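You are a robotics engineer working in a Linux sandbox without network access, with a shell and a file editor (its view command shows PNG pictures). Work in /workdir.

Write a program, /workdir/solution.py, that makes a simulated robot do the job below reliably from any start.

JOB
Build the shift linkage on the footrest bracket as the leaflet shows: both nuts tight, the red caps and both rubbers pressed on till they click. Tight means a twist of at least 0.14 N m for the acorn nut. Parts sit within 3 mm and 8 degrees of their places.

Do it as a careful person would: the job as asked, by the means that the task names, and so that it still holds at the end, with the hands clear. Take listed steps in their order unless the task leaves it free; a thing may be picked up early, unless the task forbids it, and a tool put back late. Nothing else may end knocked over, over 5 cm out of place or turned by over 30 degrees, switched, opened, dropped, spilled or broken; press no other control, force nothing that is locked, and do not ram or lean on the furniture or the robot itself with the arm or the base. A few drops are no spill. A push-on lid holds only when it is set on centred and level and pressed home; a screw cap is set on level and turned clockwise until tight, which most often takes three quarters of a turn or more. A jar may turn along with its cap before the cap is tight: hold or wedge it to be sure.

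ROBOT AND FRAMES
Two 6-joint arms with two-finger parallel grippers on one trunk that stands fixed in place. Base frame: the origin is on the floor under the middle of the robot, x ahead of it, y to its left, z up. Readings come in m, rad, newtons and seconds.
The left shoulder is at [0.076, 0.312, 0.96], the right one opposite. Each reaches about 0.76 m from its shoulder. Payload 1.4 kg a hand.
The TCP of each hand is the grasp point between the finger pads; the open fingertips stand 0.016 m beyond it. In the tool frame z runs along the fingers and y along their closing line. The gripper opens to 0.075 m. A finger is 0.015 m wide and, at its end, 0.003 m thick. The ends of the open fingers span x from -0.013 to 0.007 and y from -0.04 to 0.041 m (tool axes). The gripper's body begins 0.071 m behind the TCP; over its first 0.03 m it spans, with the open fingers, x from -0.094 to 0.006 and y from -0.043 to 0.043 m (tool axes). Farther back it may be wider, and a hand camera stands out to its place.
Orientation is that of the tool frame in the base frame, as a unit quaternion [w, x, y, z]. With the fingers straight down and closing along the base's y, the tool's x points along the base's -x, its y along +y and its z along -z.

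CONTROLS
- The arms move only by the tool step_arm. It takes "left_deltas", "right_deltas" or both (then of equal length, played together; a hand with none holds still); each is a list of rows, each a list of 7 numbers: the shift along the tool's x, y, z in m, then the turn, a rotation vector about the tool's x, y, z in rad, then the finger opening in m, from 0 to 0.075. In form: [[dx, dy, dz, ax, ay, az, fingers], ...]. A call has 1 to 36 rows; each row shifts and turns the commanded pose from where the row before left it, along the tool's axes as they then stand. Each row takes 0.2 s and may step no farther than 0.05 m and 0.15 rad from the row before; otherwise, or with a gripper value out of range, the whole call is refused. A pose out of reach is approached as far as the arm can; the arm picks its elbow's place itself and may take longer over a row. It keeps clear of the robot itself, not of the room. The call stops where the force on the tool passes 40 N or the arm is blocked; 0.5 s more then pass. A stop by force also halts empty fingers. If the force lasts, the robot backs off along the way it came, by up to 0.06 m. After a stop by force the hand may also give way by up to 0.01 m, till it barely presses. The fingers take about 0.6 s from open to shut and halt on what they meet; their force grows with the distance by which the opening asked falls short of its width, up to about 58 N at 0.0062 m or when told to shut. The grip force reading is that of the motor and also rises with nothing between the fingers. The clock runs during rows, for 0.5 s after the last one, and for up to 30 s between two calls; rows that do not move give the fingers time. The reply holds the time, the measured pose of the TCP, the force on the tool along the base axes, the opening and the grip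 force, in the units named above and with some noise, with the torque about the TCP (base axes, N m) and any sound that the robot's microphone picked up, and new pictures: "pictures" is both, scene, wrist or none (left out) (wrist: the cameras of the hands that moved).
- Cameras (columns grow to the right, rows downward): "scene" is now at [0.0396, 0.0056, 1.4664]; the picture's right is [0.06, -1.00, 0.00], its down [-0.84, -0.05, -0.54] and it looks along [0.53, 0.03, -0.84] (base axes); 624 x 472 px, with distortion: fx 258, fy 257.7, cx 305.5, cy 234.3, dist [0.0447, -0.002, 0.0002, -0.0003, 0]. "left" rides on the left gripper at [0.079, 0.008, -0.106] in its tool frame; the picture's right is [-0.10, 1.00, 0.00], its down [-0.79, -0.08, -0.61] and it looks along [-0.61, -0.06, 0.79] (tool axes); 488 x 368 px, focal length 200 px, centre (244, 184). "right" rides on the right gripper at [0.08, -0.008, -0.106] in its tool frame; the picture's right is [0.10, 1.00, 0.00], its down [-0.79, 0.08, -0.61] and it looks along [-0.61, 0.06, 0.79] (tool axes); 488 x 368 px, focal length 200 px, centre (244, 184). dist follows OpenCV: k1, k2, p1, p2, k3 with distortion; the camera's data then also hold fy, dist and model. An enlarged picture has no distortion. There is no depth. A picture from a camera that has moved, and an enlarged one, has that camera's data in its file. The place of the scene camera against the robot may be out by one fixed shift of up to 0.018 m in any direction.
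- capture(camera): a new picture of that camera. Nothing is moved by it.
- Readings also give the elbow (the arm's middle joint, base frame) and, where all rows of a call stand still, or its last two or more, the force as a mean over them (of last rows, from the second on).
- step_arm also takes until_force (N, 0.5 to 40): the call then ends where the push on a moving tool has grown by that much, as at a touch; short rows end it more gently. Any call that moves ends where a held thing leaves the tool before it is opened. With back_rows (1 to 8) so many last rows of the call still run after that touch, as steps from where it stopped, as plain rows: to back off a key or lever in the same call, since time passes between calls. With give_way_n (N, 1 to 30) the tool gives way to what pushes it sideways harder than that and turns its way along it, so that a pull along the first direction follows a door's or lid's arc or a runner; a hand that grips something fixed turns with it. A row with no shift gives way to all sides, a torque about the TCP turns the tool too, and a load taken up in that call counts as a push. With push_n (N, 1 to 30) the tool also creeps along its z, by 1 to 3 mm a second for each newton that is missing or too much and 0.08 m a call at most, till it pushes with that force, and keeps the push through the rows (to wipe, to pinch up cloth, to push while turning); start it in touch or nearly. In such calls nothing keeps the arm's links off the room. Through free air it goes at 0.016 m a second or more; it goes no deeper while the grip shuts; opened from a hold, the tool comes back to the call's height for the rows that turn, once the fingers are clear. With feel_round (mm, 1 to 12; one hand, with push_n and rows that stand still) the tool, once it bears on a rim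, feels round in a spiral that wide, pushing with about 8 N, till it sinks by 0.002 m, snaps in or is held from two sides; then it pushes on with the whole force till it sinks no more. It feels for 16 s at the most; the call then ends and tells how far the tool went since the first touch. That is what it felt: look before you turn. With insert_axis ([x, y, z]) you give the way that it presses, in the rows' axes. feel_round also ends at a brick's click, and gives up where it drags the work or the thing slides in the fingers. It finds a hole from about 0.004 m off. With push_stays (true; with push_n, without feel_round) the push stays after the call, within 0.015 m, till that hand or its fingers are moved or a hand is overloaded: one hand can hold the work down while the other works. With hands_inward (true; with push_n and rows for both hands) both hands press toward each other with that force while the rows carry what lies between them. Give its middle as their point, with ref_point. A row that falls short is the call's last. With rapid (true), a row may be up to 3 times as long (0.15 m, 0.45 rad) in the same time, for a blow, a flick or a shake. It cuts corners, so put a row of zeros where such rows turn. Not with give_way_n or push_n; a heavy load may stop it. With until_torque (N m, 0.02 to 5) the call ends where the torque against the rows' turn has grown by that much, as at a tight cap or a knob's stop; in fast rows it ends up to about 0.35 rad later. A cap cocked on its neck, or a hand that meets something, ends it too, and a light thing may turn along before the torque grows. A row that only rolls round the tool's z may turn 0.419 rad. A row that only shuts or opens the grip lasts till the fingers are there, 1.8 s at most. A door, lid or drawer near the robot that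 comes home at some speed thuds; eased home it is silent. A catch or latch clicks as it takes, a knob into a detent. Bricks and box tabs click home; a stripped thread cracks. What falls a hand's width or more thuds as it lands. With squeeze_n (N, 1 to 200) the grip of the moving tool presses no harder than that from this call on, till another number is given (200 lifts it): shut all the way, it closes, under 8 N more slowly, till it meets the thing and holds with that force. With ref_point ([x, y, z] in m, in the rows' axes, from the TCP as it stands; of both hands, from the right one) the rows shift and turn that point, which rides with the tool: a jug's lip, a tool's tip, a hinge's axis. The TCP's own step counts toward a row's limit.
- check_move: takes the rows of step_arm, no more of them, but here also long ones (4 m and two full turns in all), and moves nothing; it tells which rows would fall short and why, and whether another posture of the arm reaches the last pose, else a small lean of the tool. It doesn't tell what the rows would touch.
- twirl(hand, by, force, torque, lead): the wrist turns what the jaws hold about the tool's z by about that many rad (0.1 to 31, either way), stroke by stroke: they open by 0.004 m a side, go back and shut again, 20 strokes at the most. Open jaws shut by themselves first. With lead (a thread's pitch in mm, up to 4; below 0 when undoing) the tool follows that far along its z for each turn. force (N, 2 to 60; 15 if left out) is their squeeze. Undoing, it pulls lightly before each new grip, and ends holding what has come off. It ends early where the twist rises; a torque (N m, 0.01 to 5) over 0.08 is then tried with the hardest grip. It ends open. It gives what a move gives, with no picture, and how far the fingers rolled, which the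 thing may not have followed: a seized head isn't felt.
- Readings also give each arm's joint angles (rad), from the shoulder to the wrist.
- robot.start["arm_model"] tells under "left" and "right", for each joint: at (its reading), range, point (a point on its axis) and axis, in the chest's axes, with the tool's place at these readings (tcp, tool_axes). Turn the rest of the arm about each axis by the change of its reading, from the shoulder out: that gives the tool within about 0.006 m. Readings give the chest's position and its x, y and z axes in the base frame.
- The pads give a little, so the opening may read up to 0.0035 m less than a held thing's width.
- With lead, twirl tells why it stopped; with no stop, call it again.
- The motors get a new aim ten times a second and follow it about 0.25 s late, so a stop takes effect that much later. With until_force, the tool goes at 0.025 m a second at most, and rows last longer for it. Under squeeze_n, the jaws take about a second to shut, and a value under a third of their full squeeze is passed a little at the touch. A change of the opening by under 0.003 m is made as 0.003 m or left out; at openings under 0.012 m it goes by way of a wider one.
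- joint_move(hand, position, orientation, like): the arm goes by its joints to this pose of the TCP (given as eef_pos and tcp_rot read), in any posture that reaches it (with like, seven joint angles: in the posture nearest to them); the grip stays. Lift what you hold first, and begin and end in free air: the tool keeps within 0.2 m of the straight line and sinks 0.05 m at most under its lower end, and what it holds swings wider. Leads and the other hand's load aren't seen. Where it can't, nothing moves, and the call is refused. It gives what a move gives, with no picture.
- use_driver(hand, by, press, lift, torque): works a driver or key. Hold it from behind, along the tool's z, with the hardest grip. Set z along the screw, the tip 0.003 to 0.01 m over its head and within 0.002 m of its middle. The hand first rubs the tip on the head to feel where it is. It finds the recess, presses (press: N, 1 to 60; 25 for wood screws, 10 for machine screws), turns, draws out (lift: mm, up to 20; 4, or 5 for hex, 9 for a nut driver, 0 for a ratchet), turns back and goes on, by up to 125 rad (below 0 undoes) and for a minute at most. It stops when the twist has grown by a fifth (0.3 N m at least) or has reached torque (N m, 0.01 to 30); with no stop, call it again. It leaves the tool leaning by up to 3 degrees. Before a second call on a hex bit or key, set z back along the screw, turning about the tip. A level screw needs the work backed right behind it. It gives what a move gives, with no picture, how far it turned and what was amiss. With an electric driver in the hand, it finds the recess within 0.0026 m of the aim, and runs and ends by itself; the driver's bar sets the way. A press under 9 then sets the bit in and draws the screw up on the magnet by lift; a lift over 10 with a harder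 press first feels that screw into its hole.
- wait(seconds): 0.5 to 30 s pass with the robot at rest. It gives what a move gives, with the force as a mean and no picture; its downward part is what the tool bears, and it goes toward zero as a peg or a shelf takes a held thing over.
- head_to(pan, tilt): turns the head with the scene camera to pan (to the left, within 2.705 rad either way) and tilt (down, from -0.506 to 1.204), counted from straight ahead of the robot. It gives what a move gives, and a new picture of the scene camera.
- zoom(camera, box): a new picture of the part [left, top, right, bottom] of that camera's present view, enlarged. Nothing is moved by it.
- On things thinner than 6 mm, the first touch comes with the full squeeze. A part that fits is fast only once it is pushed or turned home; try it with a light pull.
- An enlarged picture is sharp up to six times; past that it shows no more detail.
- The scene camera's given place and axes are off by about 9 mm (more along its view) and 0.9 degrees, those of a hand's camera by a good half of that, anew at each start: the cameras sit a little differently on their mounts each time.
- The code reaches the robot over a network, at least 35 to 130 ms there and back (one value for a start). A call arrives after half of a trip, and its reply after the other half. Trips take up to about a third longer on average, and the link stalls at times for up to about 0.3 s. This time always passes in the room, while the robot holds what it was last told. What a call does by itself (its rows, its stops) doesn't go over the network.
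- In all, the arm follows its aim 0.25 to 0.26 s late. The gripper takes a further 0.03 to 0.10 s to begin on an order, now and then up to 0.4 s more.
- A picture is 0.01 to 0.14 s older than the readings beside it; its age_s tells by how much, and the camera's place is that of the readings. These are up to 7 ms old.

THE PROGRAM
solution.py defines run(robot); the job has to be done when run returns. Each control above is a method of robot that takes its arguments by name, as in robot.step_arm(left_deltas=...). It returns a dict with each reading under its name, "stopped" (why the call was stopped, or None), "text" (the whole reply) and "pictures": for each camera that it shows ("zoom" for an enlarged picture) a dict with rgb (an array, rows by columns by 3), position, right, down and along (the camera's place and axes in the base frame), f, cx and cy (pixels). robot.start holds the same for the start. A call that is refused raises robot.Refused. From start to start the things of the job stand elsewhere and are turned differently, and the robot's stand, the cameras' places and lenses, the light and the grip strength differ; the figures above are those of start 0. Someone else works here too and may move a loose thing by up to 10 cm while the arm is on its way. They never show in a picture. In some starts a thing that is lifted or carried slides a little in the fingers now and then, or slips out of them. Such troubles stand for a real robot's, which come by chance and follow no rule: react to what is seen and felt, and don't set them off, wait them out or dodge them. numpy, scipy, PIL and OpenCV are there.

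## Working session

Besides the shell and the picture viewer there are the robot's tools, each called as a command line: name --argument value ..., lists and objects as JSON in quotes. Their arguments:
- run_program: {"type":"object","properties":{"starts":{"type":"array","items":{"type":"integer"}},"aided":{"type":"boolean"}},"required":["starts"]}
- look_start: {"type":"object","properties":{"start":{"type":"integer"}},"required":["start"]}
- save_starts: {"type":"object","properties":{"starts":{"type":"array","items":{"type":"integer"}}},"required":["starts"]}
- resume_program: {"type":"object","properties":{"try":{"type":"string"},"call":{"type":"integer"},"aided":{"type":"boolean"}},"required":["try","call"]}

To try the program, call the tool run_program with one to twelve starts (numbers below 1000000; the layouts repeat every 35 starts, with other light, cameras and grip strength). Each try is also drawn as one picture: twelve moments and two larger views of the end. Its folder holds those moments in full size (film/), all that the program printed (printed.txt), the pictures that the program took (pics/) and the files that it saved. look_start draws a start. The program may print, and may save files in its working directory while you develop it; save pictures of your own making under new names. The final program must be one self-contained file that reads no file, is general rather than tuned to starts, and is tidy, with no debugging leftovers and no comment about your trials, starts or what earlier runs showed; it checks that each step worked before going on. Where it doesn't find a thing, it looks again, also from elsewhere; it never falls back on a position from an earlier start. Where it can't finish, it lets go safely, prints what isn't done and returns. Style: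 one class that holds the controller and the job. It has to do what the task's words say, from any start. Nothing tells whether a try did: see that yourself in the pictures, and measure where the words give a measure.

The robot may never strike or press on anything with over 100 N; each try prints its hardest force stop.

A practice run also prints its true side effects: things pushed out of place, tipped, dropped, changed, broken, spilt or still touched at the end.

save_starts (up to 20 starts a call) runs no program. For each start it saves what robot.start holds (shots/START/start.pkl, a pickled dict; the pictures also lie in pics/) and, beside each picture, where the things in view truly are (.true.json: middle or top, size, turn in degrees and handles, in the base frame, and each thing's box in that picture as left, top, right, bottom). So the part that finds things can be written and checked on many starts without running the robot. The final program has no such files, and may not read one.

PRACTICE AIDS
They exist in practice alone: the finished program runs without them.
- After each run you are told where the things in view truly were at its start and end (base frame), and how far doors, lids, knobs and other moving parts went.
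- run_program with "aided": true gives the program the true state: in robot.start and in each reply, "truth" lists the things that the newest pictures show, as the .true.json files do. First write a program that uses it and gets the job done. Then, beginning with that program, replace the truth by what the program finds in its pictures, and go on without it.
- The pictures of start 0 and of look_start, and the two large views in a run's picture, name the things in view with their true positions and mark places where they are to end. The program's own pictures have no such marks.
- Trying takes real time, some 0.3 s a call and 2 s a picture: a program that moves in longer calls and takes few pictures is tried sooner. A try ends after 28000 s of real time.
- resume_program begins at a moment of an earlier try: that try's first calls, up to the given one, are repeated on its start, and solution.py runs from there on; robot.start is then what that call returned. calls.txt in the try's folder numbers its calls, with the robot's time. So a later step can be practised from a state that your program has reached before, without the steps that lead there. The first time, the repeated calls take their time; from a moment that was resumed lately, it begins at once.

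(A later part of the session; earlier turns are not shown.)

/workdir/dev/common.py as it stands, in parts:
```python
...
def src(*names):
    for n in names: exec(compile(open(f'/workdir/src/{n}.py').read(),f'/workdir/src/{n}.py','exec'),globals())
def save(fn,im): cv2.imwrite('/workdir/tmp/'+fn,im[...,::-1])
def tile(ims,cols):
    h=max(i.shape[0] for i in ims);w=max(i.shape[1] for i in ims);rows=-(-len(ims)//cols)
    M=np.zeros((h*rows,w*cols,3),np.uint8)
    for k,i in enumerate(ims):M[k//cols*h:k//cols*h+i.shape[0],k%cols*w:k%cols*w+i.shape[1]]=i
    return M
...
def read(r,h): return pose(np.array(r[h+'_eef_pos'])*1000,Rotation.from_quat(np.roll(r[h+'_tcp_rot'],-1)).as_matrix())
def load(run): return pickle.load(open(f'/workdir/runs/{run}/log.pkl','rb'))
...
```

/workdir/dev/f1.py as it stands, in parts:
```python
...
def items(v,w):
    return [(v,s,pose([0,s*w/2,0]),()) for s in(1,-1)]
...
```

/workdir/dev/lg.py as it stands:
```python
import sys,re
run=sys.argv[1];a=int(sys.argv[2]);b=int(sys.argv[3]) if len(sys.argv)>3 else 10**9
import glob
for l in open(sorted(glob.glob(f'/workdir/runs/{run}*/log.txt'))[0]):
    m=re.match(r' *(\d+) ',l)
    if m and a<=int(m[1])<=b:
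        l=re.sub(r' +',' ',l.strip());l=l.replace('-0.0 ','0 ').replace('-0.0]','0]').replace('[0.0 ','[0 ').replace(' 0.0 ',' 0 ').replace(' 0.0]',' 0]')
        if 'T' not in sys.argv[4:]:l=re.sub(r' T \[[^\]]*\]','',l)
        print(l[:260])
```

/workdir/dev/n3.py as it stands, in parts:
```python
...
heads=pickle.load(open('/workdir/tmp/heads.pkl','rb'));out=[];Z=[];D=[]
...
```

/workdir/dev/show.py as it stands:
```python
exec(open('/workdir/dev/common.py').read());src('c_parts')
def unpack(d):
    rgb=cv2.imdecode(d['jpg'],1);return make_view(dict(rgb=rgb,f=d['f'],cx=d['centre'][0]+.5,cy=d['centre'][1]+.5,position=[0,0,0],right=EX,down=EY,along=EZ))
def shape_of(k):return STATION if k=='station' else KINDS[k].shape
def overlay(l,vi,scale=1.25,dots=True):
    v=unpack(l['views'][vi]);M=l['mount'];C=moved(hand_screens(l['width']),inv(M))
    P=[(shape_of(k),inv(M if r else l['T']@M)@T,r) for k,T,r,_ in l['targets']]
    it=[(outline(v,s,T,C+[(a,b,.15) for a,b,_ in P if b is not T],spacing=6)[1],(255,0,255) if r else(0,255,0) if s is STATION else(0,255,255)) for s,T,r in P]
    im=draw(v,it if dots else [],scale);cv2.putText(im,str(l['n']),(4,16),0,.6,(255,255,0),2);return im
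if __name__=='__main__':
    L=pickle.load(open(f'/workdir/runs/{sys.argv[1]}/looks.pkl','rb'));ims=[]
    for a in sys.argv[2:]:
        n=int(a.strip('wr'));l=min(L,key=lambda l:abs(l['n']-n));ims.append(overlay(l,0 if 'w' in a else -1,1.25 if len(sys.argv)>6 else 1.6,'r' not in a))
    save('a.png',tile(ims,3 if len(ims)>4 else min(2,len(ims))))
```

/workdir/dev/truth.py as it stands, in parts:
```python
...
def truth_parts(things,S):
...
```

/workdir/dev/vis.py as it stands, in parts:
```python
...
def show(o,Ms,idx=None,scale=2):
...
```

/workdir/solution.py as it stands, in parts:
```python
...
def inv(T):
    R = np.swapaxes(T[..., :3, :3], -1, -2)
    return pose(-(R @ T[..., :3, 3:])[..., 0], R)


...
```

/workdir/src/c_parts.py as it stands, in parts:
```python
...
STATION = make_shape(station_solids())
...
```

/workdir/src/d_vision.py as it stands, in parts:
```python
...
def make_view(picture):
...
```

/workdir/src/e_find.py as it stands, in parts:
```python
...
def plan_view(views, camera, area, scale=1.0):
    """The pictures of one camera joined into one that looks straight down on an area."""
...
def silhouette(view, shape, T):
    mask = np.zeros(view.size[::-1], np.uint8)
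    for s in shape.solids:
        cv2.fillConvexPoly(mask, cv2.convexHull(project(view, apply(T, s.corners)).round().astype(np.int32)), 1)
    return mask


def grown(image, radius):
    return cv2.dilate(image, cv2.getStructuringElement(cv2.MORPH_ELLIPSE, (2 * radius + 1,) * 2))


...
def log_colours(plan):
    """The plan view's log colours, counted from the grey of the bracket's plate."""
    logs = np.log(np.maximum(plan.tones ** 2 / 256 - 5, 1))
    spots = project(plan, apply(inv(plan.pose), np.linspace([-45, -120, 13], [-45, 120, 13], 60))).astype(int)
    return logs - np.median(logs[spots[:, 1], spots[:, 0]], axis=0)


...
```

```bash
cd /workdir; python3 dev/lg.py 040 1204 1540 | grep -vE "step [lr] [0-9]+ cmd.* w [0-9./]+$" | sed -E 's/look sc ([^ ]+) d \[[^]]*\]/\1/; s/built( [0-9.]+)+//; s/slid \[[^]]*\]//; s/lv [-0-9.]+//' | cut -c1-190
```

```text
1204 STEP peg rubber
1213 PICK peg rubber right cost 1.15 direct from [21.5 -311.8 16.3] z [0 0 -10.0] x [-10.0 -0.9 0] place z [10.0 0 0] x [0 0 -10.0] open 48
1216 0.79/469   peg rubber 0.59 at [21.3 -312.2 16.5] 1.3
1219 0.77/435   peg rubber 0.61 at [21.4 -312.1 16.5] 2.6
1222 0.73/306   peg rubber 0.60 at [21.5 -312.1 16.5] 2.4
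1225 0.72/301   peg rubber 0.60 at [21.7 -312.1 16.6] 3.1
1228 0.72/273   peg rubber 0.58 at [22.0 -312.1 16.6] 3.5
1229 step r 3 cmd [0 0 0] at [89.4 -306.6 24.1] F [0 -0.1 0.4] w 30.7/16 {'squeeze_n': 20}
1231 0.80/216   peg rubber 0.51 at [22.0 -313.7 16.4] 3.1
1234 0.79/246   held 0.49  at [18.4 -313.9 32.4] tilt [57.1 4.4] yaw -121.1 TRUE [62.0 -309.0 32.0] t91 y185.0
1237 0.00/0   held 0.39  at [20.0 98.5 134.2] tilt [-1.1 0.6] yaw 0.5 TRUE [18.0 102.0 177.0] t1 y181.0
1245 0.71/79   held 0.39  at [17.0 102.3 108.5] tilt [0.1 -0.1] yaw 0.6 TRUE [17.0 104.0 151.0] t1 y181.0
1249 0.78/76   held 0.38  at [18.1 99.8 110.1] tilt [0.1 -0.1] yaw 0.6 TRUE [19.0 102.0 153.0] t1 y181.0
1252 0.79/73   held 0.40  at [18.8 99.3 111.8] tilt [-0.2 0] yaw 0.5 TRUE [20.0 102.0 155.0] t1 y181.0
1258 0.72/81   held 0.37  at [19.8 100.8 109.0] tilt [0.2 -0.3] yaw 0.6 TRUE [21.0 103.0 152.0] t1 y181.0
1261 0.78/75   held 0.39  at [20.1 100.7 109.5] tilt [0.1 -0.1] yaw 0.4 TRUE [21.0 103.0 153.0] t1 y181.0
1264 0.60/81   held 0.40  at [19.9 100.7 107.9] tilt [0.1 -0.1] yaw 0.4 TRUE [21.0 103.0 151.0] t1 y181.0
1267 0.74/61   held 0.38  at [20.6 100.5 106.3] tilt [0.1 -0.2] yaw 0.4 TRUE [22.0 103.0 149.0] t1 y181.0
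1270 0.74/60   held 0.29  at [20.1 98.5 103.3] tilt [-0.1 0.5] yaw 0.5 TRUE [22.0 101.0 146.0] t1 y181.0
1273 0.76/58   held 0.28  at [20.5 98.5 102.4] tilt [-0.4 -0.3] yaw 0.2 TRUE [21.0 101.0 146.0] t1 y181.0
1276 0.68/57   held 0.23  at [16.4 101.0 82.6] tilt [1.0 1.6] yaw 1.1 TRUE [20.0 101.0 125.0] t1 y182.0
1279 0.78/63   held 0.24  at [17.0 97.9 71.2] tilt [1.1 2.1] yaw 1.9 TRUE [20.0 101.0 114.0] t2 y183.0
1282 0.83/78   held 0.23  at [17.7 97.5 64.1] tilt [1.1 1.7] yaw 1.6 TRUE [20.0 101.0 107.0] t1 y183.0
1285 0.78/105   held 0.21  at [18.7 97.7 54.5] tilt [0.6 1.0] yaw 1.7 TRUE [20.0 101.0 98.0] t1 y183.0
1288 0.62/178   held 0.22  at [18.9 97.7 46.7] tilt [0.5 0.9] yaw 1.7 TRUE [20.0 101.0 91.0] t1 y183.0
1291 0.65/286   held 0.23  at [19.8 97.9 39.1] tilt [0.2 0.7] yaw 1.5 TRUE [21.0 101.0 83.0] t1 y183.0
1296 0.00/0  
1296 CHECKPOINT set peg rubber
1301 0.79/1217  
1309 0.79/1202  
1312 0.78/1200  
1315 0.80/1196  
1318 0.80/1109  
1321 0.79/1118  
1324 0.79/1112  
1327 0.80/1108  
1330 0.79/1122  
1333 0.79/1122  
1334 step l 1 cmd [-2.5 1.0 -9.9] at [19.2 103.8 130.6] F [-0.3 1.9 20.5] w 0.6/0 heard: snap
1336 0.78/1119  
1340 0.80/1122  
1340 BUILT peg rubber 0.44425675 [-0.1 -0.2 0.2 -0.1 0 -1.5]
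1340 done peg rubber
1340 CHECKPOINT peg rubber
1340 STEP toe rubber
1349 PICK toe rubber right cost 1.51 relay from [198.0 -167.7 6.5] z [5.0 -0.7 -8.7] x [-8.6 1.2 -5.0] place z [0 0 -10.0] x [-9.8 -1.7 0] open 58
1352 0.77/500   toe rubber 0.85 at [198.3 -167.5 6.8] -99.2
1355 0.75/471   toe rubber 0.84 at [198.2 -167.4 6.7] 88.1
1358 0.82/434   toe rubber 0.77 at [197.9 -167.9 6.9] -104.2
1361 0.78/429   toe rubber 0.77 at [197.7 -168.0 7.0] -102.3
1365 0.78/425   toe rubber 0.76 at [197.6 -169.2 7.0] -107.4
1366 step r 3 cmd [0 0 0] at [192.3 -188.7 14.5] F [-0.3 -0.2 1.4] w 40.6/10 {'squeeze_n': 15}
1368 0.78/427   toe rubber 0.75 at [201.0 -168.0 6.2] -123.9
1371 0.75/451   held 0.71  at [195.6 -172.4 15.6] tilt [-8.5 -56.6] yaw -131.1 TRUE [189.0 -190.0 17.0] t89 y82.0
1374 0.70/503   held 0.69  at [-81.1 -247.2 38.5] tilt [9.5 -56.5] yaw -168.7 TRUE [-81.0 -269.0 43.0] t90 y99.0
1377 0.48/503   held 0.69  at [-87.6 -249.6 22.4] tilt [9.8 -56.4] yaw -169.1 TRUE [-87.0 -271.0 27.0] t90 y100.0
1381 0.87/508   held 0.67  at [-90.1 -248.8 9.6] tilt [9.9 -56.4] yaw -170.3 TRUE [-89.0 -270.0 15.0] t90 y100.0
1386 0.86/499   held 0.65  at [-88.0 -248.2 9.3] tilt [10.1 -56.4] yaw -170.2 TRUE [-87.0 -269.0 15.0] t90 y100.0
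1391 0.87/501   held 0.66  at [-88.9 -248.6 9.5] tilt [10.2 -56.4] yaw -170.0 TRUE [-87.0 -269.0 15.0] t90 y100.0
1395 0.84/503   held 0.66  at [-88.9 -249.3 10.5] tilt [10.0 -56.4] yaw -170.2 TRUE [-88.0 -270.0 16.0] t90 y100.0
1407 PICK toe rubber right cost 0.12 direct from [-90.7 -248.8 10.5] z [-0.6 3.4 -9.4] x [-1.6 9.3 3.4] place z [-2.1 9.2 -3.4] x [0.8 -3.3 -9.4] open 36
1410 0.63/407   toe rubber 0.77 at [-92.0 -250.0 10.7] -81.8
1413 0.58/353   toe rubber 0.71 at [-92.0 -249.8 10.8] -84.5
1416 0.41/299   toe rubber 0.34 at [-91.9 -249.3 10.8] -83.8
1419 0.70/283   toe rubber 0.68 at [-91.9 -250.1 10.9] -84.6
1423 0.70/287   toe rubber 0.70 at [-91.8 -249.7 10.9] -85.3
1426 0.68/283   toe rubber 0.71 at [-91.9 -249.7 10.9] -86.0
1427 step r 3 cmd [0 0 0] at [-87.5 -276.8 19.0] F [-0.3 0.3 0.3] w 20.6/10 {'squeeze_n': 15}
1429 0.66/319   toe rubber 0.61 at [-92.8 -249.7 11.0] -85.4
1432 0.54/335   held 0.63  at [-95.5 -249.2 33.4] tilt [10.4 -56.3] yaw -6.0 TRUE [-91.0 -270.0 32.0] t90 y100.0
1435 0.52/447   held 0.45  at [74.4 1.5 104.1] tilt [-0.2 0.4] yaw 102.1 TRUE [75.0 3.0 122.0] t1 y246.0
1442 0.78/568   held 0.43  at [69.4 12.2 82.3] tilt [0.3 0.2] yaw 101.9 TRUE [71.0 12.0 104.0] t1 y246.0
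1445 0.78/565   held 0.42  at [69.4 12.1 82.3] tilt [0.3 0.2] yaw 101.9 TRUE [71.0 12.0 104.0] t1 y246.0
1449 0.76/568   held 0.40  at [69.4 11.3 81.2] tilt [-0.1 0.2] yaw 102.1 TRUE [70.0 12.0 102.0] t1 y246.0
1452 0.77/577   held 0.39  at [70.6 9.9 81.4] tilt [-0.1 0.1] yaw 102.0 TRUE [72.0 10.0 103.0] t1 y246.0
1455 0.78/580   held 0.39  at [70.8 9.9 80.8] tilt [-0.2 0] yaw 102.0 TRUE [72.0 10.0 102.0] t1 y246.0
1458 0.77/573   held 0.39  at [70.7 9.8 79.6] tilt [-0.3 0] yaw 102.0 TRUE [72.0 10.0 101.0] t1 y246.0
1461 0.76/587   held 0.38  at [70.9 10.1 78.6] tilt [-0.3 -0.2] yaw 101.9 TRUE [72.0 10.0 100.0] t1 y246.0
1464 0.78/581   held 0.40  at [69.7 9.1 75.8] tilt [0.3 0.3] yaw 101.8 TRUE [71.0 9.0 97.0] t1 y245.0
1467 0.78/582   held 0.38  at [69.7 9.0 75.6] tilt [0.3 0.3] yaw 101.7 TRUE [71.0 9.0 97.0] t1 y245.0
1470 0.76/597   held 0.40  at [69.9 9.7 74.4] tilt [0.2 0.2] yaw 101.7 TRUE [71.0 10.0 96.0] t1 y245.0
1473 0.74/577   held 0.39  at [69.7 9.7 65.5] tilt [0.5 0.4] yaw 101.8 TRUE [71.0 10.0 87.0] t2 y245.0
1476 0.69/693   held 0.40  at [69.5 9.3 56.4] tilt [0.2 0.3] yaw 101.5 TRUE [71.0 10.0 77.0] t1 y245.0
1479 0.70/791   held 0.38  at [69.4 9.1 48.0] tilt [0.2 0.3] yaw 101.4 TRUE [71.0 10.0 69.0] t1 y245.0
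1484 0.69/430  
1484 CHECKPOINT set toe rubber
1488 0.75/1267  
1496 0.78/1270  
1502 0.68/1258  
1505 0.78/1275  
1508 0.57/1302  
1511 0.80/1296  
1514 0.79/1288  
1517 0.77/1280  
1520 0.79/1272  
1523 0.79/1288  
1524 step l 1 cmd [-5.3 3.5 -13.5] at [69.5 9.7 99.7] F [-0.9 1.1 21.0] w 0.9/0 heard: snap
1526 0.78/1267  
1530 0.76/1292  
1530 BUILT toe rubber 0.5637612 [-0.1 -0.1 -1.0 -0.5 1.1 -101.5]
1530 done toe rubber
1530 CHECKPOINT toe rubber
1531 CHECKPOINT end
```

View /workdir/runs/040_start1/film.png

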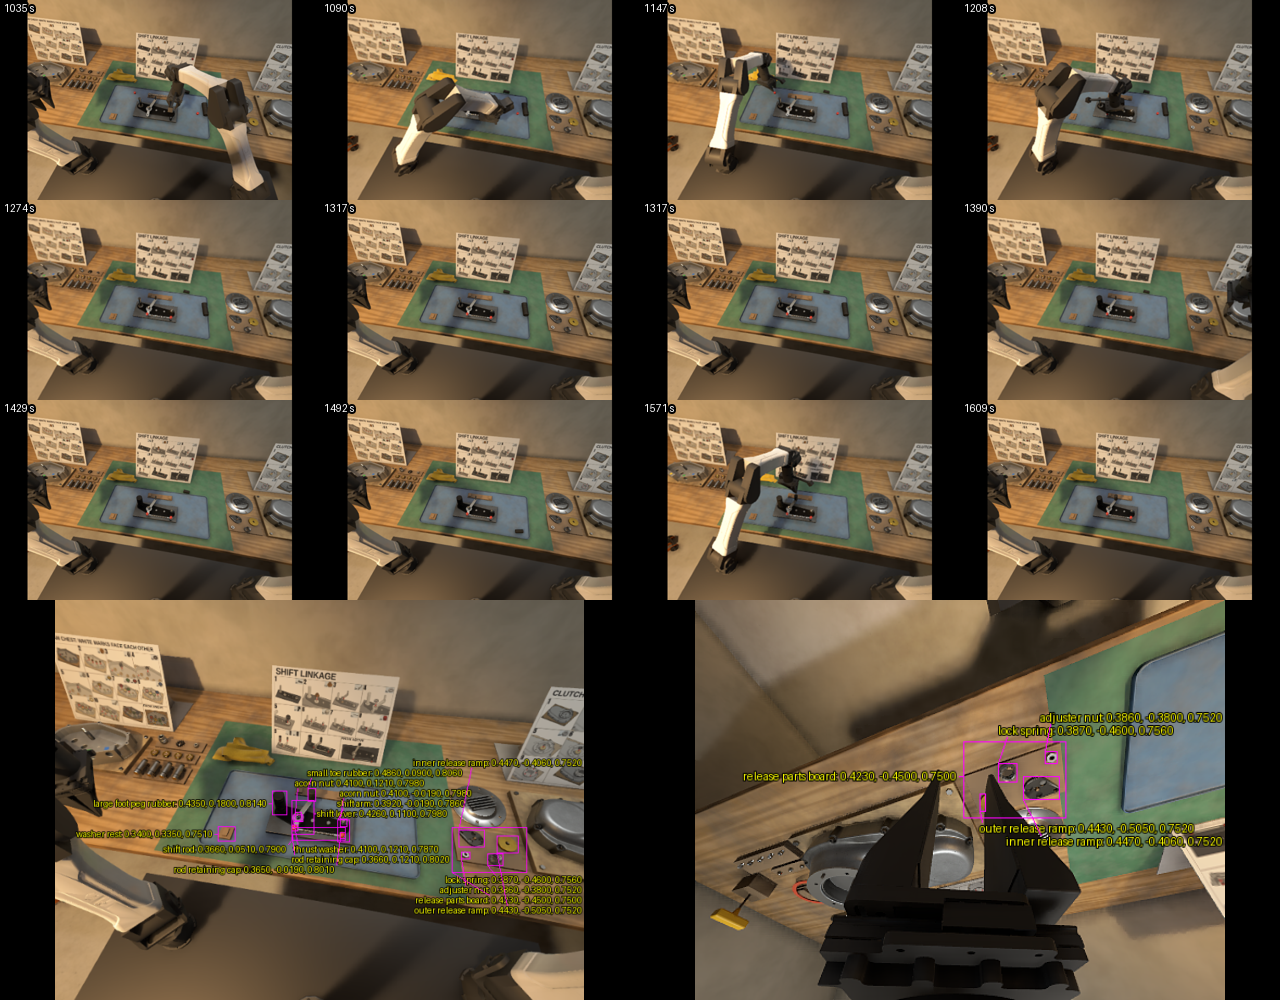

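```bash
cd /workdir; export OMP_NUM_THREADS=1; rm -rf runs/*/pics; cat dev/n5.py; cat > tmp/t.py <<'E'
exec(open('/workdir/dev/show.py').read().split("if __name__")[0])
H=pickle.load(open('/workdir/tmp/heads.pkl','rb'));print(type(H),len(H))
h=H[0] if isinstance(H,list) else next(iter(H.values()));print({k:type(v) for k,v in h.items()} if isinstance(h,dict) else [type(x) for x in h])
if isinstance(H,dict):print(list(H))
for f in sorted(glob.glob('/workdir/runs/*/heads.pkl')):print(f.split('/')[3],len(pickle.load(open(f,'rb'))),end='; ')
E
python3 tmp/t.py; grep -l heads.pkl dev/*.py
```

```text
exec(open('/workdir/dev/common.py').read());src('c_parts','e_find','f_arm','g_plan','h_steps')
n,d=pickle.load(open(glob.glob(f'/workdir/runs/{sys.argv[1]}*/checks.pkl')[0],'rb'))[sys.argv[2]]
maps=height_maps([(STATION,EYE)]+[(p.shape,p.pose) for p in d['loose']+list(d['built'].values())],d['clutter'])
im=np.clip(maps[0]*1.5+20,0,255).astype(np.uint8)[::-1,::-1].T[::-1,:][::-1]
save('a.png',np.dstack([im]*3))
a=d['arms'][0];T=true_pose(a)
R=np.array([[-.5,.866,0],[.866,.5,0],[0,0,-1]]).T
G=pose([-5,40,45+30.8+18.5],R)
for P in T,G:
    print(joints_for(a,raised(P,np.array([0,25,50,80,120,160]))))
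print(a.held.pose, a.opening)
pts=np.vstack([hand_points(a.opening), apply(a.held.pose, a.held.shape.points[::12])])
p=joint_line(a,joints_for(a,raised(T,120)),joints_for(a,raised(G,120)));W=apply(true_pose(a,p),pts);o=overhead(maps,W,3);print(o.min(1),true_pose(a,p)[:,:3,3])
print(len(route(a,maps,G)))
<class 'dict'> 11
{'head': <class 'numpy.ndarray'>, 'S': <class 'numpy.ndarray'>, 'things': <class 'list'>}
['006_start1', '006_start2', '006_start3', '007_start11', '007_start13', '007_start14', '007_start15', '007_start17', '007_start5', '007_start6', '007_start8']
011_start1 3; 012_start1 3; 015_start1 4; 017_start1 1; 019_start1 1; 020_start1 0; 021_start1 0; 022_start1 0; 023_start1 0; 024_start1 0; 025_start1 3; 026_start1 0; 027_start1 1; 028_start1 2; 029_start1 2; 030_start1 0; 031_start1 0; 032_start1 0; 033_start1 2; 034_start1 3; 035_start1 0; 036_start1 0; 038_start1 4; 039_start1 6; 040_start1 3; dev/hooks.py
dev/k5.py
dev/k6.py
dev/k9.py
dev/n1.py
dev/n3.py
```

```bash
cd /workdir; cat dev/k9.py dev/n3.py | cut -c1-260; ls runs/007_start5 runs/006_start2; cat dev/p2.py | head -30
```

```text
exec(open('/workdir/dev/common.py').read());src('c_parts','e_find')
heads=pickle.load(open('/workdir/tmp/heads.pkl','rb'));ims=[]
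NAMES={'lever':'shift lever','peg rubber':'large foot peg rubber','arm':'shift arm','toe rubber':'small toe rubber','bushing':'pivot bushing','cap':'rod retaining cap','nut':'acorn nut'}
AREA=(-165,235,-420,420);res=[]
for run in list(heads)[int(sys.argv[1])::2]:
    L=load(run);H=heads[run];C=H['head'];t0=time.time()
    V=[make_view(e[2]['pictures']['zoom']) for e in L if e[0]=='zoom' and e[1]['camera']=='scene']
    plan=plan_view(V,C,np.add(AREA,[-30,50,-40,40]))
    blank(plan,STATION,EYE);blank(plan,SHAPES['rod'],pose([120,-10,16]));blank(plan,SHAPES['washer'],pose([-75,255,14]))
    grey=np.log(np.median(plan.tones[tuple(project(plan,apply(inv(plan.pose),np.c_[np.full(40,-45),np.linspace(-120,120,40),np.full(40,13)])).astype(int).T[::-1])],0)**2/256-7)
    U=[]
    for kind in NAMES:
      for n in range(2 if kind in('cap','nut') else 1):
        tried=[]
        for merit,way,g in candidates(plan,kind,RESTS[kind],AREA):
            if any(way is w and np.abs(gap(g,g2)/[8,8,8,1,1,.5]).max()<1 for w,g2,*_ in tried):continue
            t=target(SHAPES[kind],on_ground(C,g)@way.pose,spread([5,5,.01],[1e-4,1e-4,.15]))
            match(V[1:],C,spread(0,0),EYE,[t],reaches=(6,4,3,2));tried.append((way,g,t,merit))
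            if len(tried)==5:break
        def err(t):
            mid=apply(t.pose,(t.shape.points.max(0)+t.shape.points.min(0))/2)+H['S']
            e=min([(np.array(x['centre'])*1000-mid,x['yaw']) for x in H['things'] if x['name']==NAMES[kind]],key=lambda e:np.linalg.norm(e[0]))
            a=np.arctan2(t.pose[1,2],t.pose[0,2])/DEG+90 if abs(t.pose[2,2])<.5 else heading(t.pose)/DEG-90
            return np.r_[e[0],wrap(a-e[1],60 if kind=='nut' else 360) if way.period else 0]
        tried.sort(key=lambda x:-x[2].score);way,g,t,merit=tried[0];a,b=colour(plan,t.shape,t.pose)
        res.append((kind,f"{run[-7:]} {kind:10s} err {err(t).round(1)} sc {np.array([x[2].score for x in tried])} merit {np.array([x[3] for x in tried])} d {np.array([np.linalg.norm(x[2].pose[:2,3]-t.pose[:2,3]) for x in tried[1:]]).astype(int)} col {a-grey} {
        blank(plan,t.shape,t.pose);U.append(outline(plan,t.shape,inv(plan.pose)@t.pose)[1])
    plan.rgb=np.clip(plan.tones**2/256,0,255).astype(np.uint8);ims.append(np.ascontiguousarray(np.rot90(draw(plan,[(np.vstack(U),(255,255,0))],1))))
print(time.time()-t0);print('\n'.join(x[1] for x in sorted(res)));save(f'{"ab"[int(sys.argv[1])]}.png',tile(ims,2))
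# replay the probe views through the EKF; store as looks
exec(open('/workdir/dev/common.py').read());src('c_parts','e_find','f_arm')
def pack(v):return dict(jpg=cv2.imencode('.jpg',v.rgb,[cv2.IMWRITE_JPEG_QUALITY,96,cv2.IMWRITE_JPEG_SAMPLING_FACTOR,cv2.IMWRITE_JPEG_SAMPLING_FACTOR_444])[1],f=v.f,centre=v.centre)
heads=pickle.load(open('/workdir/tmp/heads.pkl','rb'));out=[];Z=[];D=[]
for run in list(heads)[int(sys.argv[1])::2]:
  L=load(run);st=L[0][2];C=heads[run]['head'];HV=[make_view(e[2]['pictures']['zoom']) for e in L if e[0]=='zoom' and e[1]['camera']=='scene']
  out.append(dict(n=0,hand='head',views=[pack(v) for v in HV],T=C,mount=EYE,width=None,targets=[('station',EYE,False,1)],loose=False))
  for h in HANDS:
    t0=time.time();a=make_arm(h,make_chain(st['arm_model'][h],np.array(st['chest position'])))
    a.base=pose(C[:3,3])@turn(EZ,-heading(HV[0].pose@inv(C)))@pose(-HV[0].pose[:3,3])
    I=[i for i,e in enumerate(L) if e[0]=='zoom' and e[1]['camera']==h]
    v=make_view(L[I[0]][2]['pictures']['zoom']);N=inv(read(L[I[0]][3],h))@v.pose;N[:3,3]=[79.5,7.8*a.side,-106.2];M,_=find_mount([(v,L[I[0]][3][h+'_width']*1000)],N)
    o=[];z=[];d=[]
    for i in I[2:]:
        V=[make_view(L[i-1][2]['pictures'][h]),make_view(L[i][2]['pictures']['zoom'])];note_motion(a,backward(a.chain,read(L[i][3],h)))
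        T0,P=true_pose(a),pose_doubt(a);s=target(STATION,EYE);scr=hand_screens(75)
        T=find_tool(V[0],T0,P,M,[s],scr);T,H=match(V,T0,P,M,[s],scr,(4,3,2,2),T);note_sighting(a,T,H);g=gap(T0,T)
        o.append(s.score);z.append(np.sqrt(g@np.linalg.solve(P,g)/6));d.append(g)
        out.append(dict(n=i,hand=h,views=[pack(v) for v in V],T=T,mount=M,width=75,targets=[('station',EYE,False,s.score)],loose=False))
    Z.append(z);D.append(d);print(run,h[0],'sc',round(min(o),2),round(max(o),2),'z',np.round(z,1),round(time.time()-t0,1),flush=True)
print(np.sqrt((np.array(D)**2).mean(0)).T/np.array([1,1,1,DEG,DEG,DEG])[:,None])
os.makedirs(f'/workdir/runs/old{sys.argv[1]}',exist_ok=True);pickle.dump(out,open(f'/workdir/runs/old{sys.argv[1]}/looks.pkl','wb'))
runs/006_start2:
calls.txt
film
film.png
log.pkl
printed.txt
solution.py

runs/007_start5:
calls.txt
film
film.png
log.pkl
printed.txt
solution.py
exec(open('/workdir/dev/common.py').read())
L=load(sys.argv[1]);S=pickle.load(open('shots/1/start.pkl','rb'))
ch=make_chain(S['arm_model']['left'],np.array(S['chest position']))
tags=np.array([l[0] for l in L]);C=np.array([l[1] for l in L]);Q=np.array([l[2] for l in L])
E=gap(forward(ch,C)[0],forward(ch,Q)[0])/[1,1,1,DEG,DEG,DEG]
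for t in dict.fromkeys(tags):
    m=tags==t;print(t,'joint mean',((Q-C)[m]/DEG).mean(0),'sd',((Q-C)[m]/DEG).std(0),'tool sd',E[m].std(0))
save('a.png',tile([plot((C[:,j]-C[0,j])/DEG,(Q[:,j]-C[0,j])/DEG,title=f'q{j}',size=(1000,140)) for j in range(6)],1))
```

```bash
cd /workdir; export OMP_NUM_THREADS=1; cat > dev/hd.py <<'E'
# builds tmp/H.pkl: list of head-view sets (name, views, head, S, things, built)
exec(open('/workdir/dev/show.py').read().split("if __name__")[0]);src('e_find')
def pack(v):return dict(jpg=cv2.imencode('.jpg',v.rgb,[cv2.IMWRITE_JPEG_QUALITY,96,cv2.IMWRITE_JPEG_SAMPLING_FACTOR,cv2.IMWRITE_JPEG_SAMPLING_FACTOR_444])[1],f=v.f,centre=v.centre)
heads=pickle.load(open('/workdir/tmp/heads.pkl','rb'));out=[]
for run,H in heads.items():
    V=[make_view(e[2]['pictures']['zoom']) for e in load(run) if e[0]=='zoom' and e[1]['camera']=='scene']
    out.append(dict(name=run,views=[pack(v) for v in V],built={},**H));print(run,[int(v.f) for v in V])
for run in ('037_start7','038_start1','040_start1'):
    if os.path.exists(f'/workdir/runs/{run}/heads.pkl'):
        for h in pickle.load(open(f'/workdir/runs/{run}/heads.pkl','rb'))[-1:]:out.append(dict(name=run,**h))
pickle.dump(out,open('/workdir/tmp/H.pkl','wb'))
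E
python3 dev/hd.py | tail -2; cat > tmp/t.py <<'E'
exec(open('/workdir/dev/show.py').read().split("if __name__")[0]);src('e_find')
ims=[]
for H in pickle.load(open('/workdir/tmp/H.pkl','rb'))[:12]:
    plan=plan_view([unpack(v) for v in H['views']],H['head'],(-190,300,-420,420));L=log_colours(plan)
    im=np.clip(np.exp(L/2)*128,0,255).astype(np.uint8);ims.append(cv2.resize(np.ascontiguousarray(np.rot90(im)),None,fx=.75,fy=.75,interpolation=cv2.INTER_AREA))
save('a.png',tile(ims,3))
E
python3 tmp/t.py
```

```text
007_start6 [468, 1402, 1399, 1398, 1399, 1400, 1401]
007_start8 [468, 1401, 1398, 1398, 1398, 1399, 1401]
```

View /workdir/tmp/a.png

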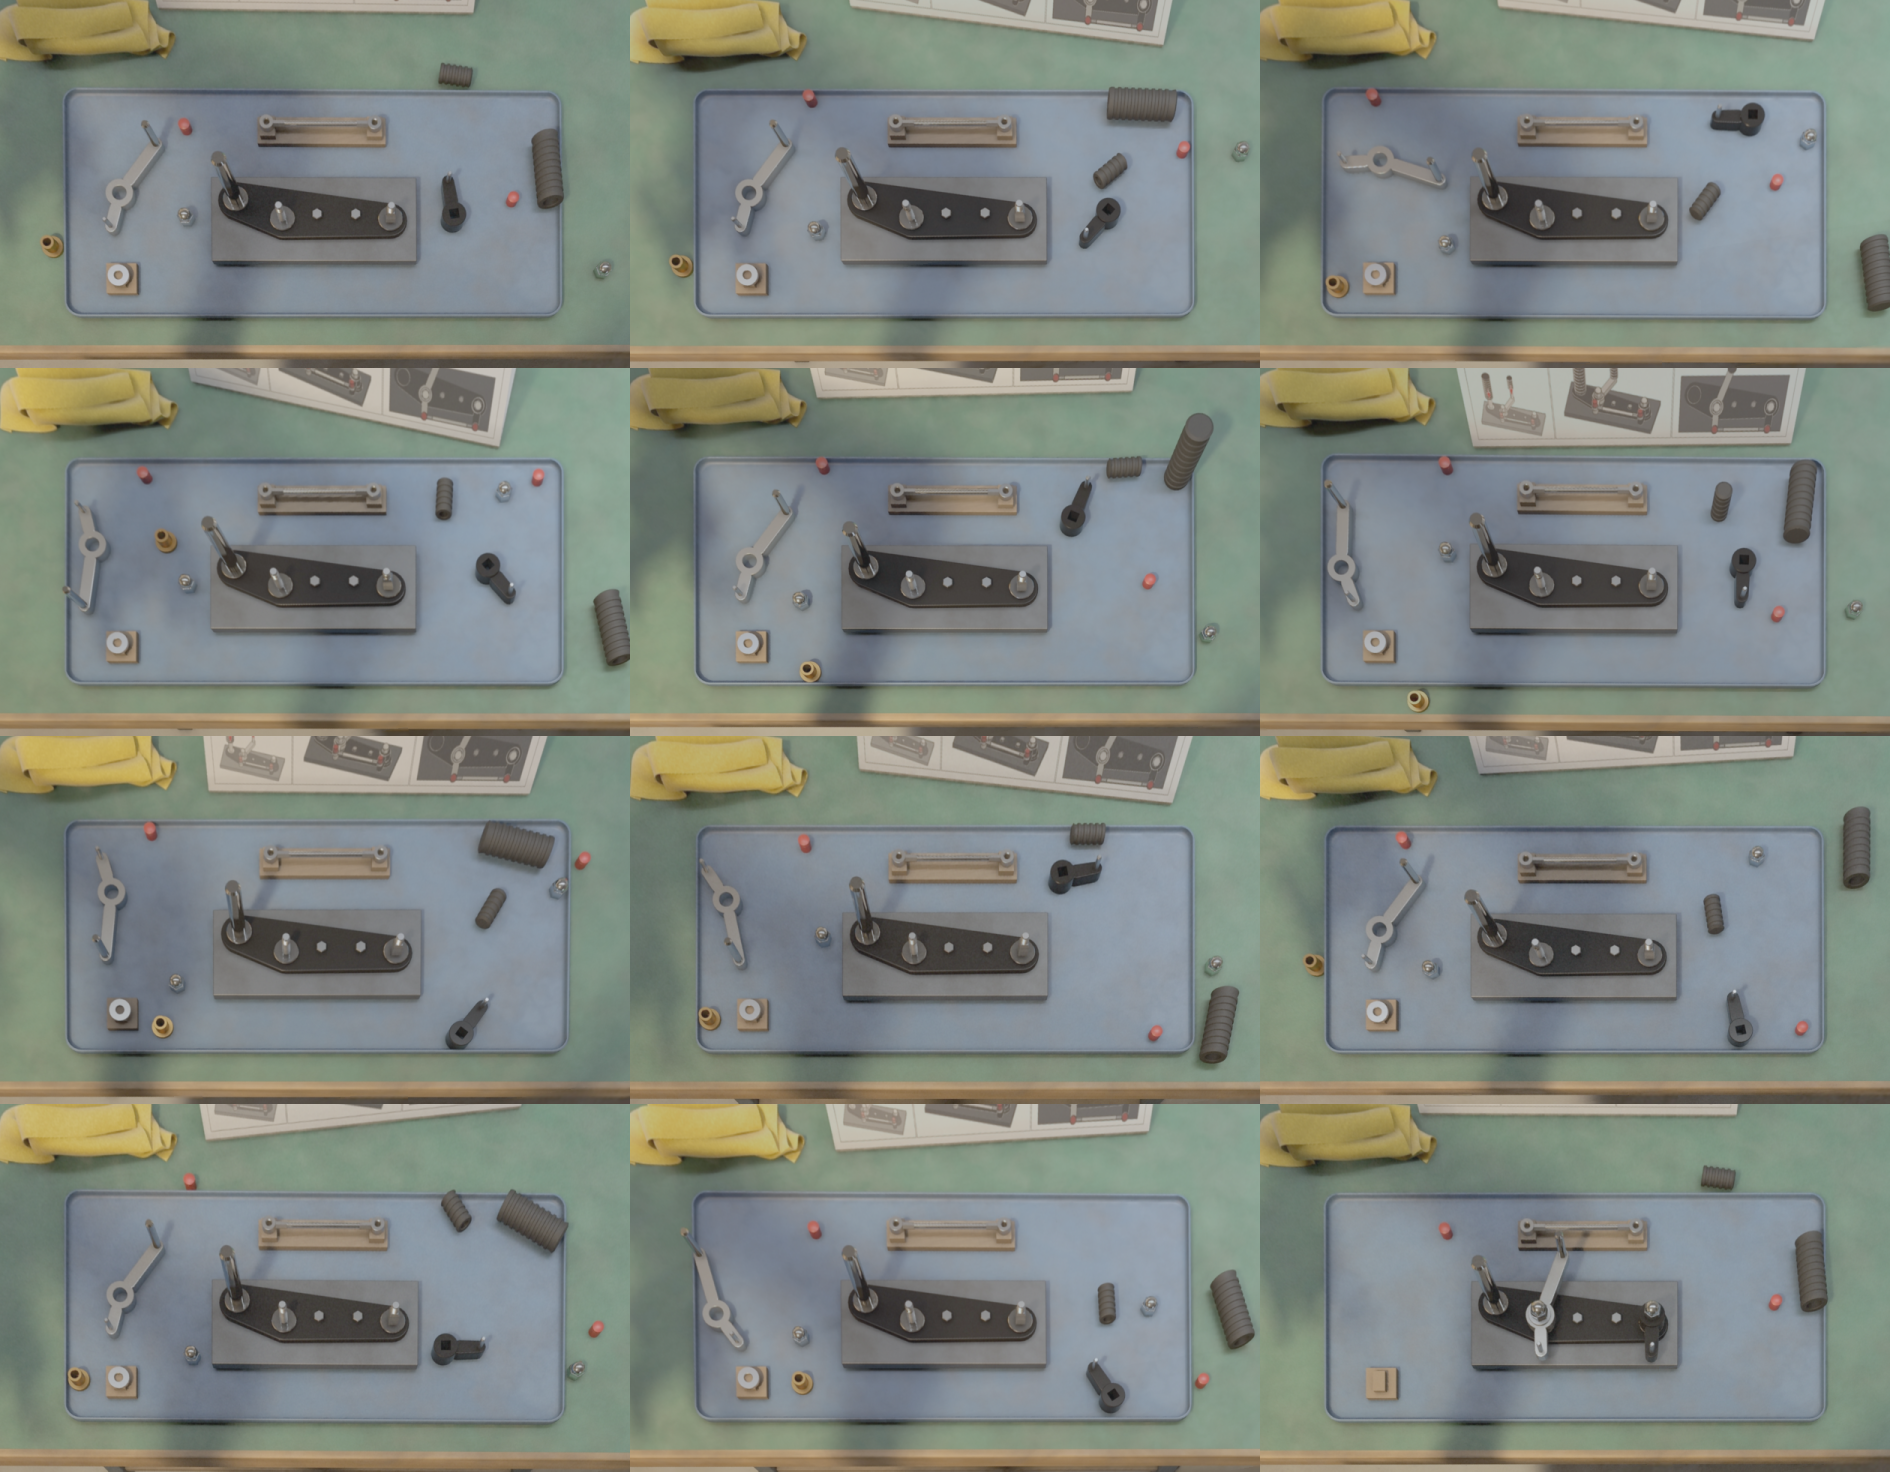

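```bash
cd /workdir; export OMP_NUM_THREADS=1; cat > tmp/t.py <<'E'
exec(open('/workdir/dev/show.py').read().split("if __name__")[0]);src('e_find')
exec(open('/workdir/dev/truth.py').read().split('def from_truth')[0])
R={}
for H in pickle.load(open('/workdir/tmp/H.pkl','rb'))[:12]:
    plan=plan_view([unpack(v) for v in H['views']],H['head'],(-190,300,-420,420));L=log_colours(plan)
    r,g,b=cv2.split(L);F=np.dstack([np.maximum(g,b)-r,r-g,g-b,L.mean(2)]);allm=silhouette(plan,STATION,inv(plan.pose))
    for p in truth_parts(H['things'],H['S']):
        m=silhouette(plan,p.shape,inv(plan.pose)@p.pose);allm|=m;m=cv2.erode(m,np.ones((3,3)))
        if m.sum() and p.kind not in [k for k,_ in H['built'].values()]:R.setdefault(p.kind,[]).append(np.percentile(F[m>0],[20,50,80],axis=0))
    m=grown(allm,4)==0;m[:,:50]=0;m[:,390:]=0
    R.setdefault('ground',[]).append(np.percentile(F[m],[.2,5,50],axis=0))
for k,v in R.items():
    v=np.array(v);print(f'{k:11s}',' | '.join(f'{v[:,0,j].min():.2f} ({v[:,1,j].min():.2f} {v[:,1,j].max():.2f}) {v[:,2,j].max():.2f}' for j in range(4)))
E
python3 tmp/t.py
```

```text
bushing     -0.58 (-0.39 -0.28) -0.06 | 0.06 (0.28 0.39) 0.58 | 0.38 (0.63 0.78) 1.33 | -1.35 (-0.59 -0.05) 0.37
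lever       -0.09 (-0.06 0.06) 0.36 | -0.18 (-0.03 0.06) 0.09 | -0.19 (-0.03 0.07) 0.09 | -0.71 (-0.14 0.26) 0.39
washer      -0.24 (0.01 0.09) 0.10 | -0.05 (-0.04 0.02) 0.24 | -0.06 (-0.05 -0.01) 0.28 | -0.43 (0.49 0.78) 0.82
arm         -0.12 (-0.07 0.07) 0.28 | -0.14 (-0.04 0.07) 0.12 | -0.14 (-0.04 0.04) 0.12 | -1.82 (-1.42 -0.77) -0.48
rod         -0.28 (-0.23 -0.05) -0.02 | 0.02 (0.05 0.23) 0.28 | 0.01 (0.07 0.30) 0.39 | -0.59 (-0.11 0.14) 0.28
nut         -0.12 (0.03 0.30) 0.49 | -0.33 (-0.19 -0.02) 0.12 | -0.24 (-0.15 0.18) 0.27 | -0.80 (-0.50 0.12) 0.32
cap         -1.17 (-1.07 -0.74) 0.27 | -0.27 (0.74 1.07) 1.17 | -0.19 (-0.08 0.21) 0.44 | -1.34 (-0.65 0.15) 0.33
toe rubber  -0.15 (-0.10 -0.07) -0.00 | 0.00 (0.07 0.10) 0.15 | 0.04 (0.10 0.18) 0.28 | -1.22 (-0.90 -0.63) -0.42
peg rubber  -0.15 (-0.11 -0.06) 0.01 | -0.01 (0.06 0.11) 0.15 | 0.03 (0.09 0.19) 0.27 | -1.24 (-0.95 -0.52) -0.31
ground      -0.11 (0.15 0.19) 0.30 | -0.36 (-0.31 -0.28) -0.15 | -0.27 (-0.21 -0.17) -0.08 | -0.91 (-0.48 -0.09) 0.22
```

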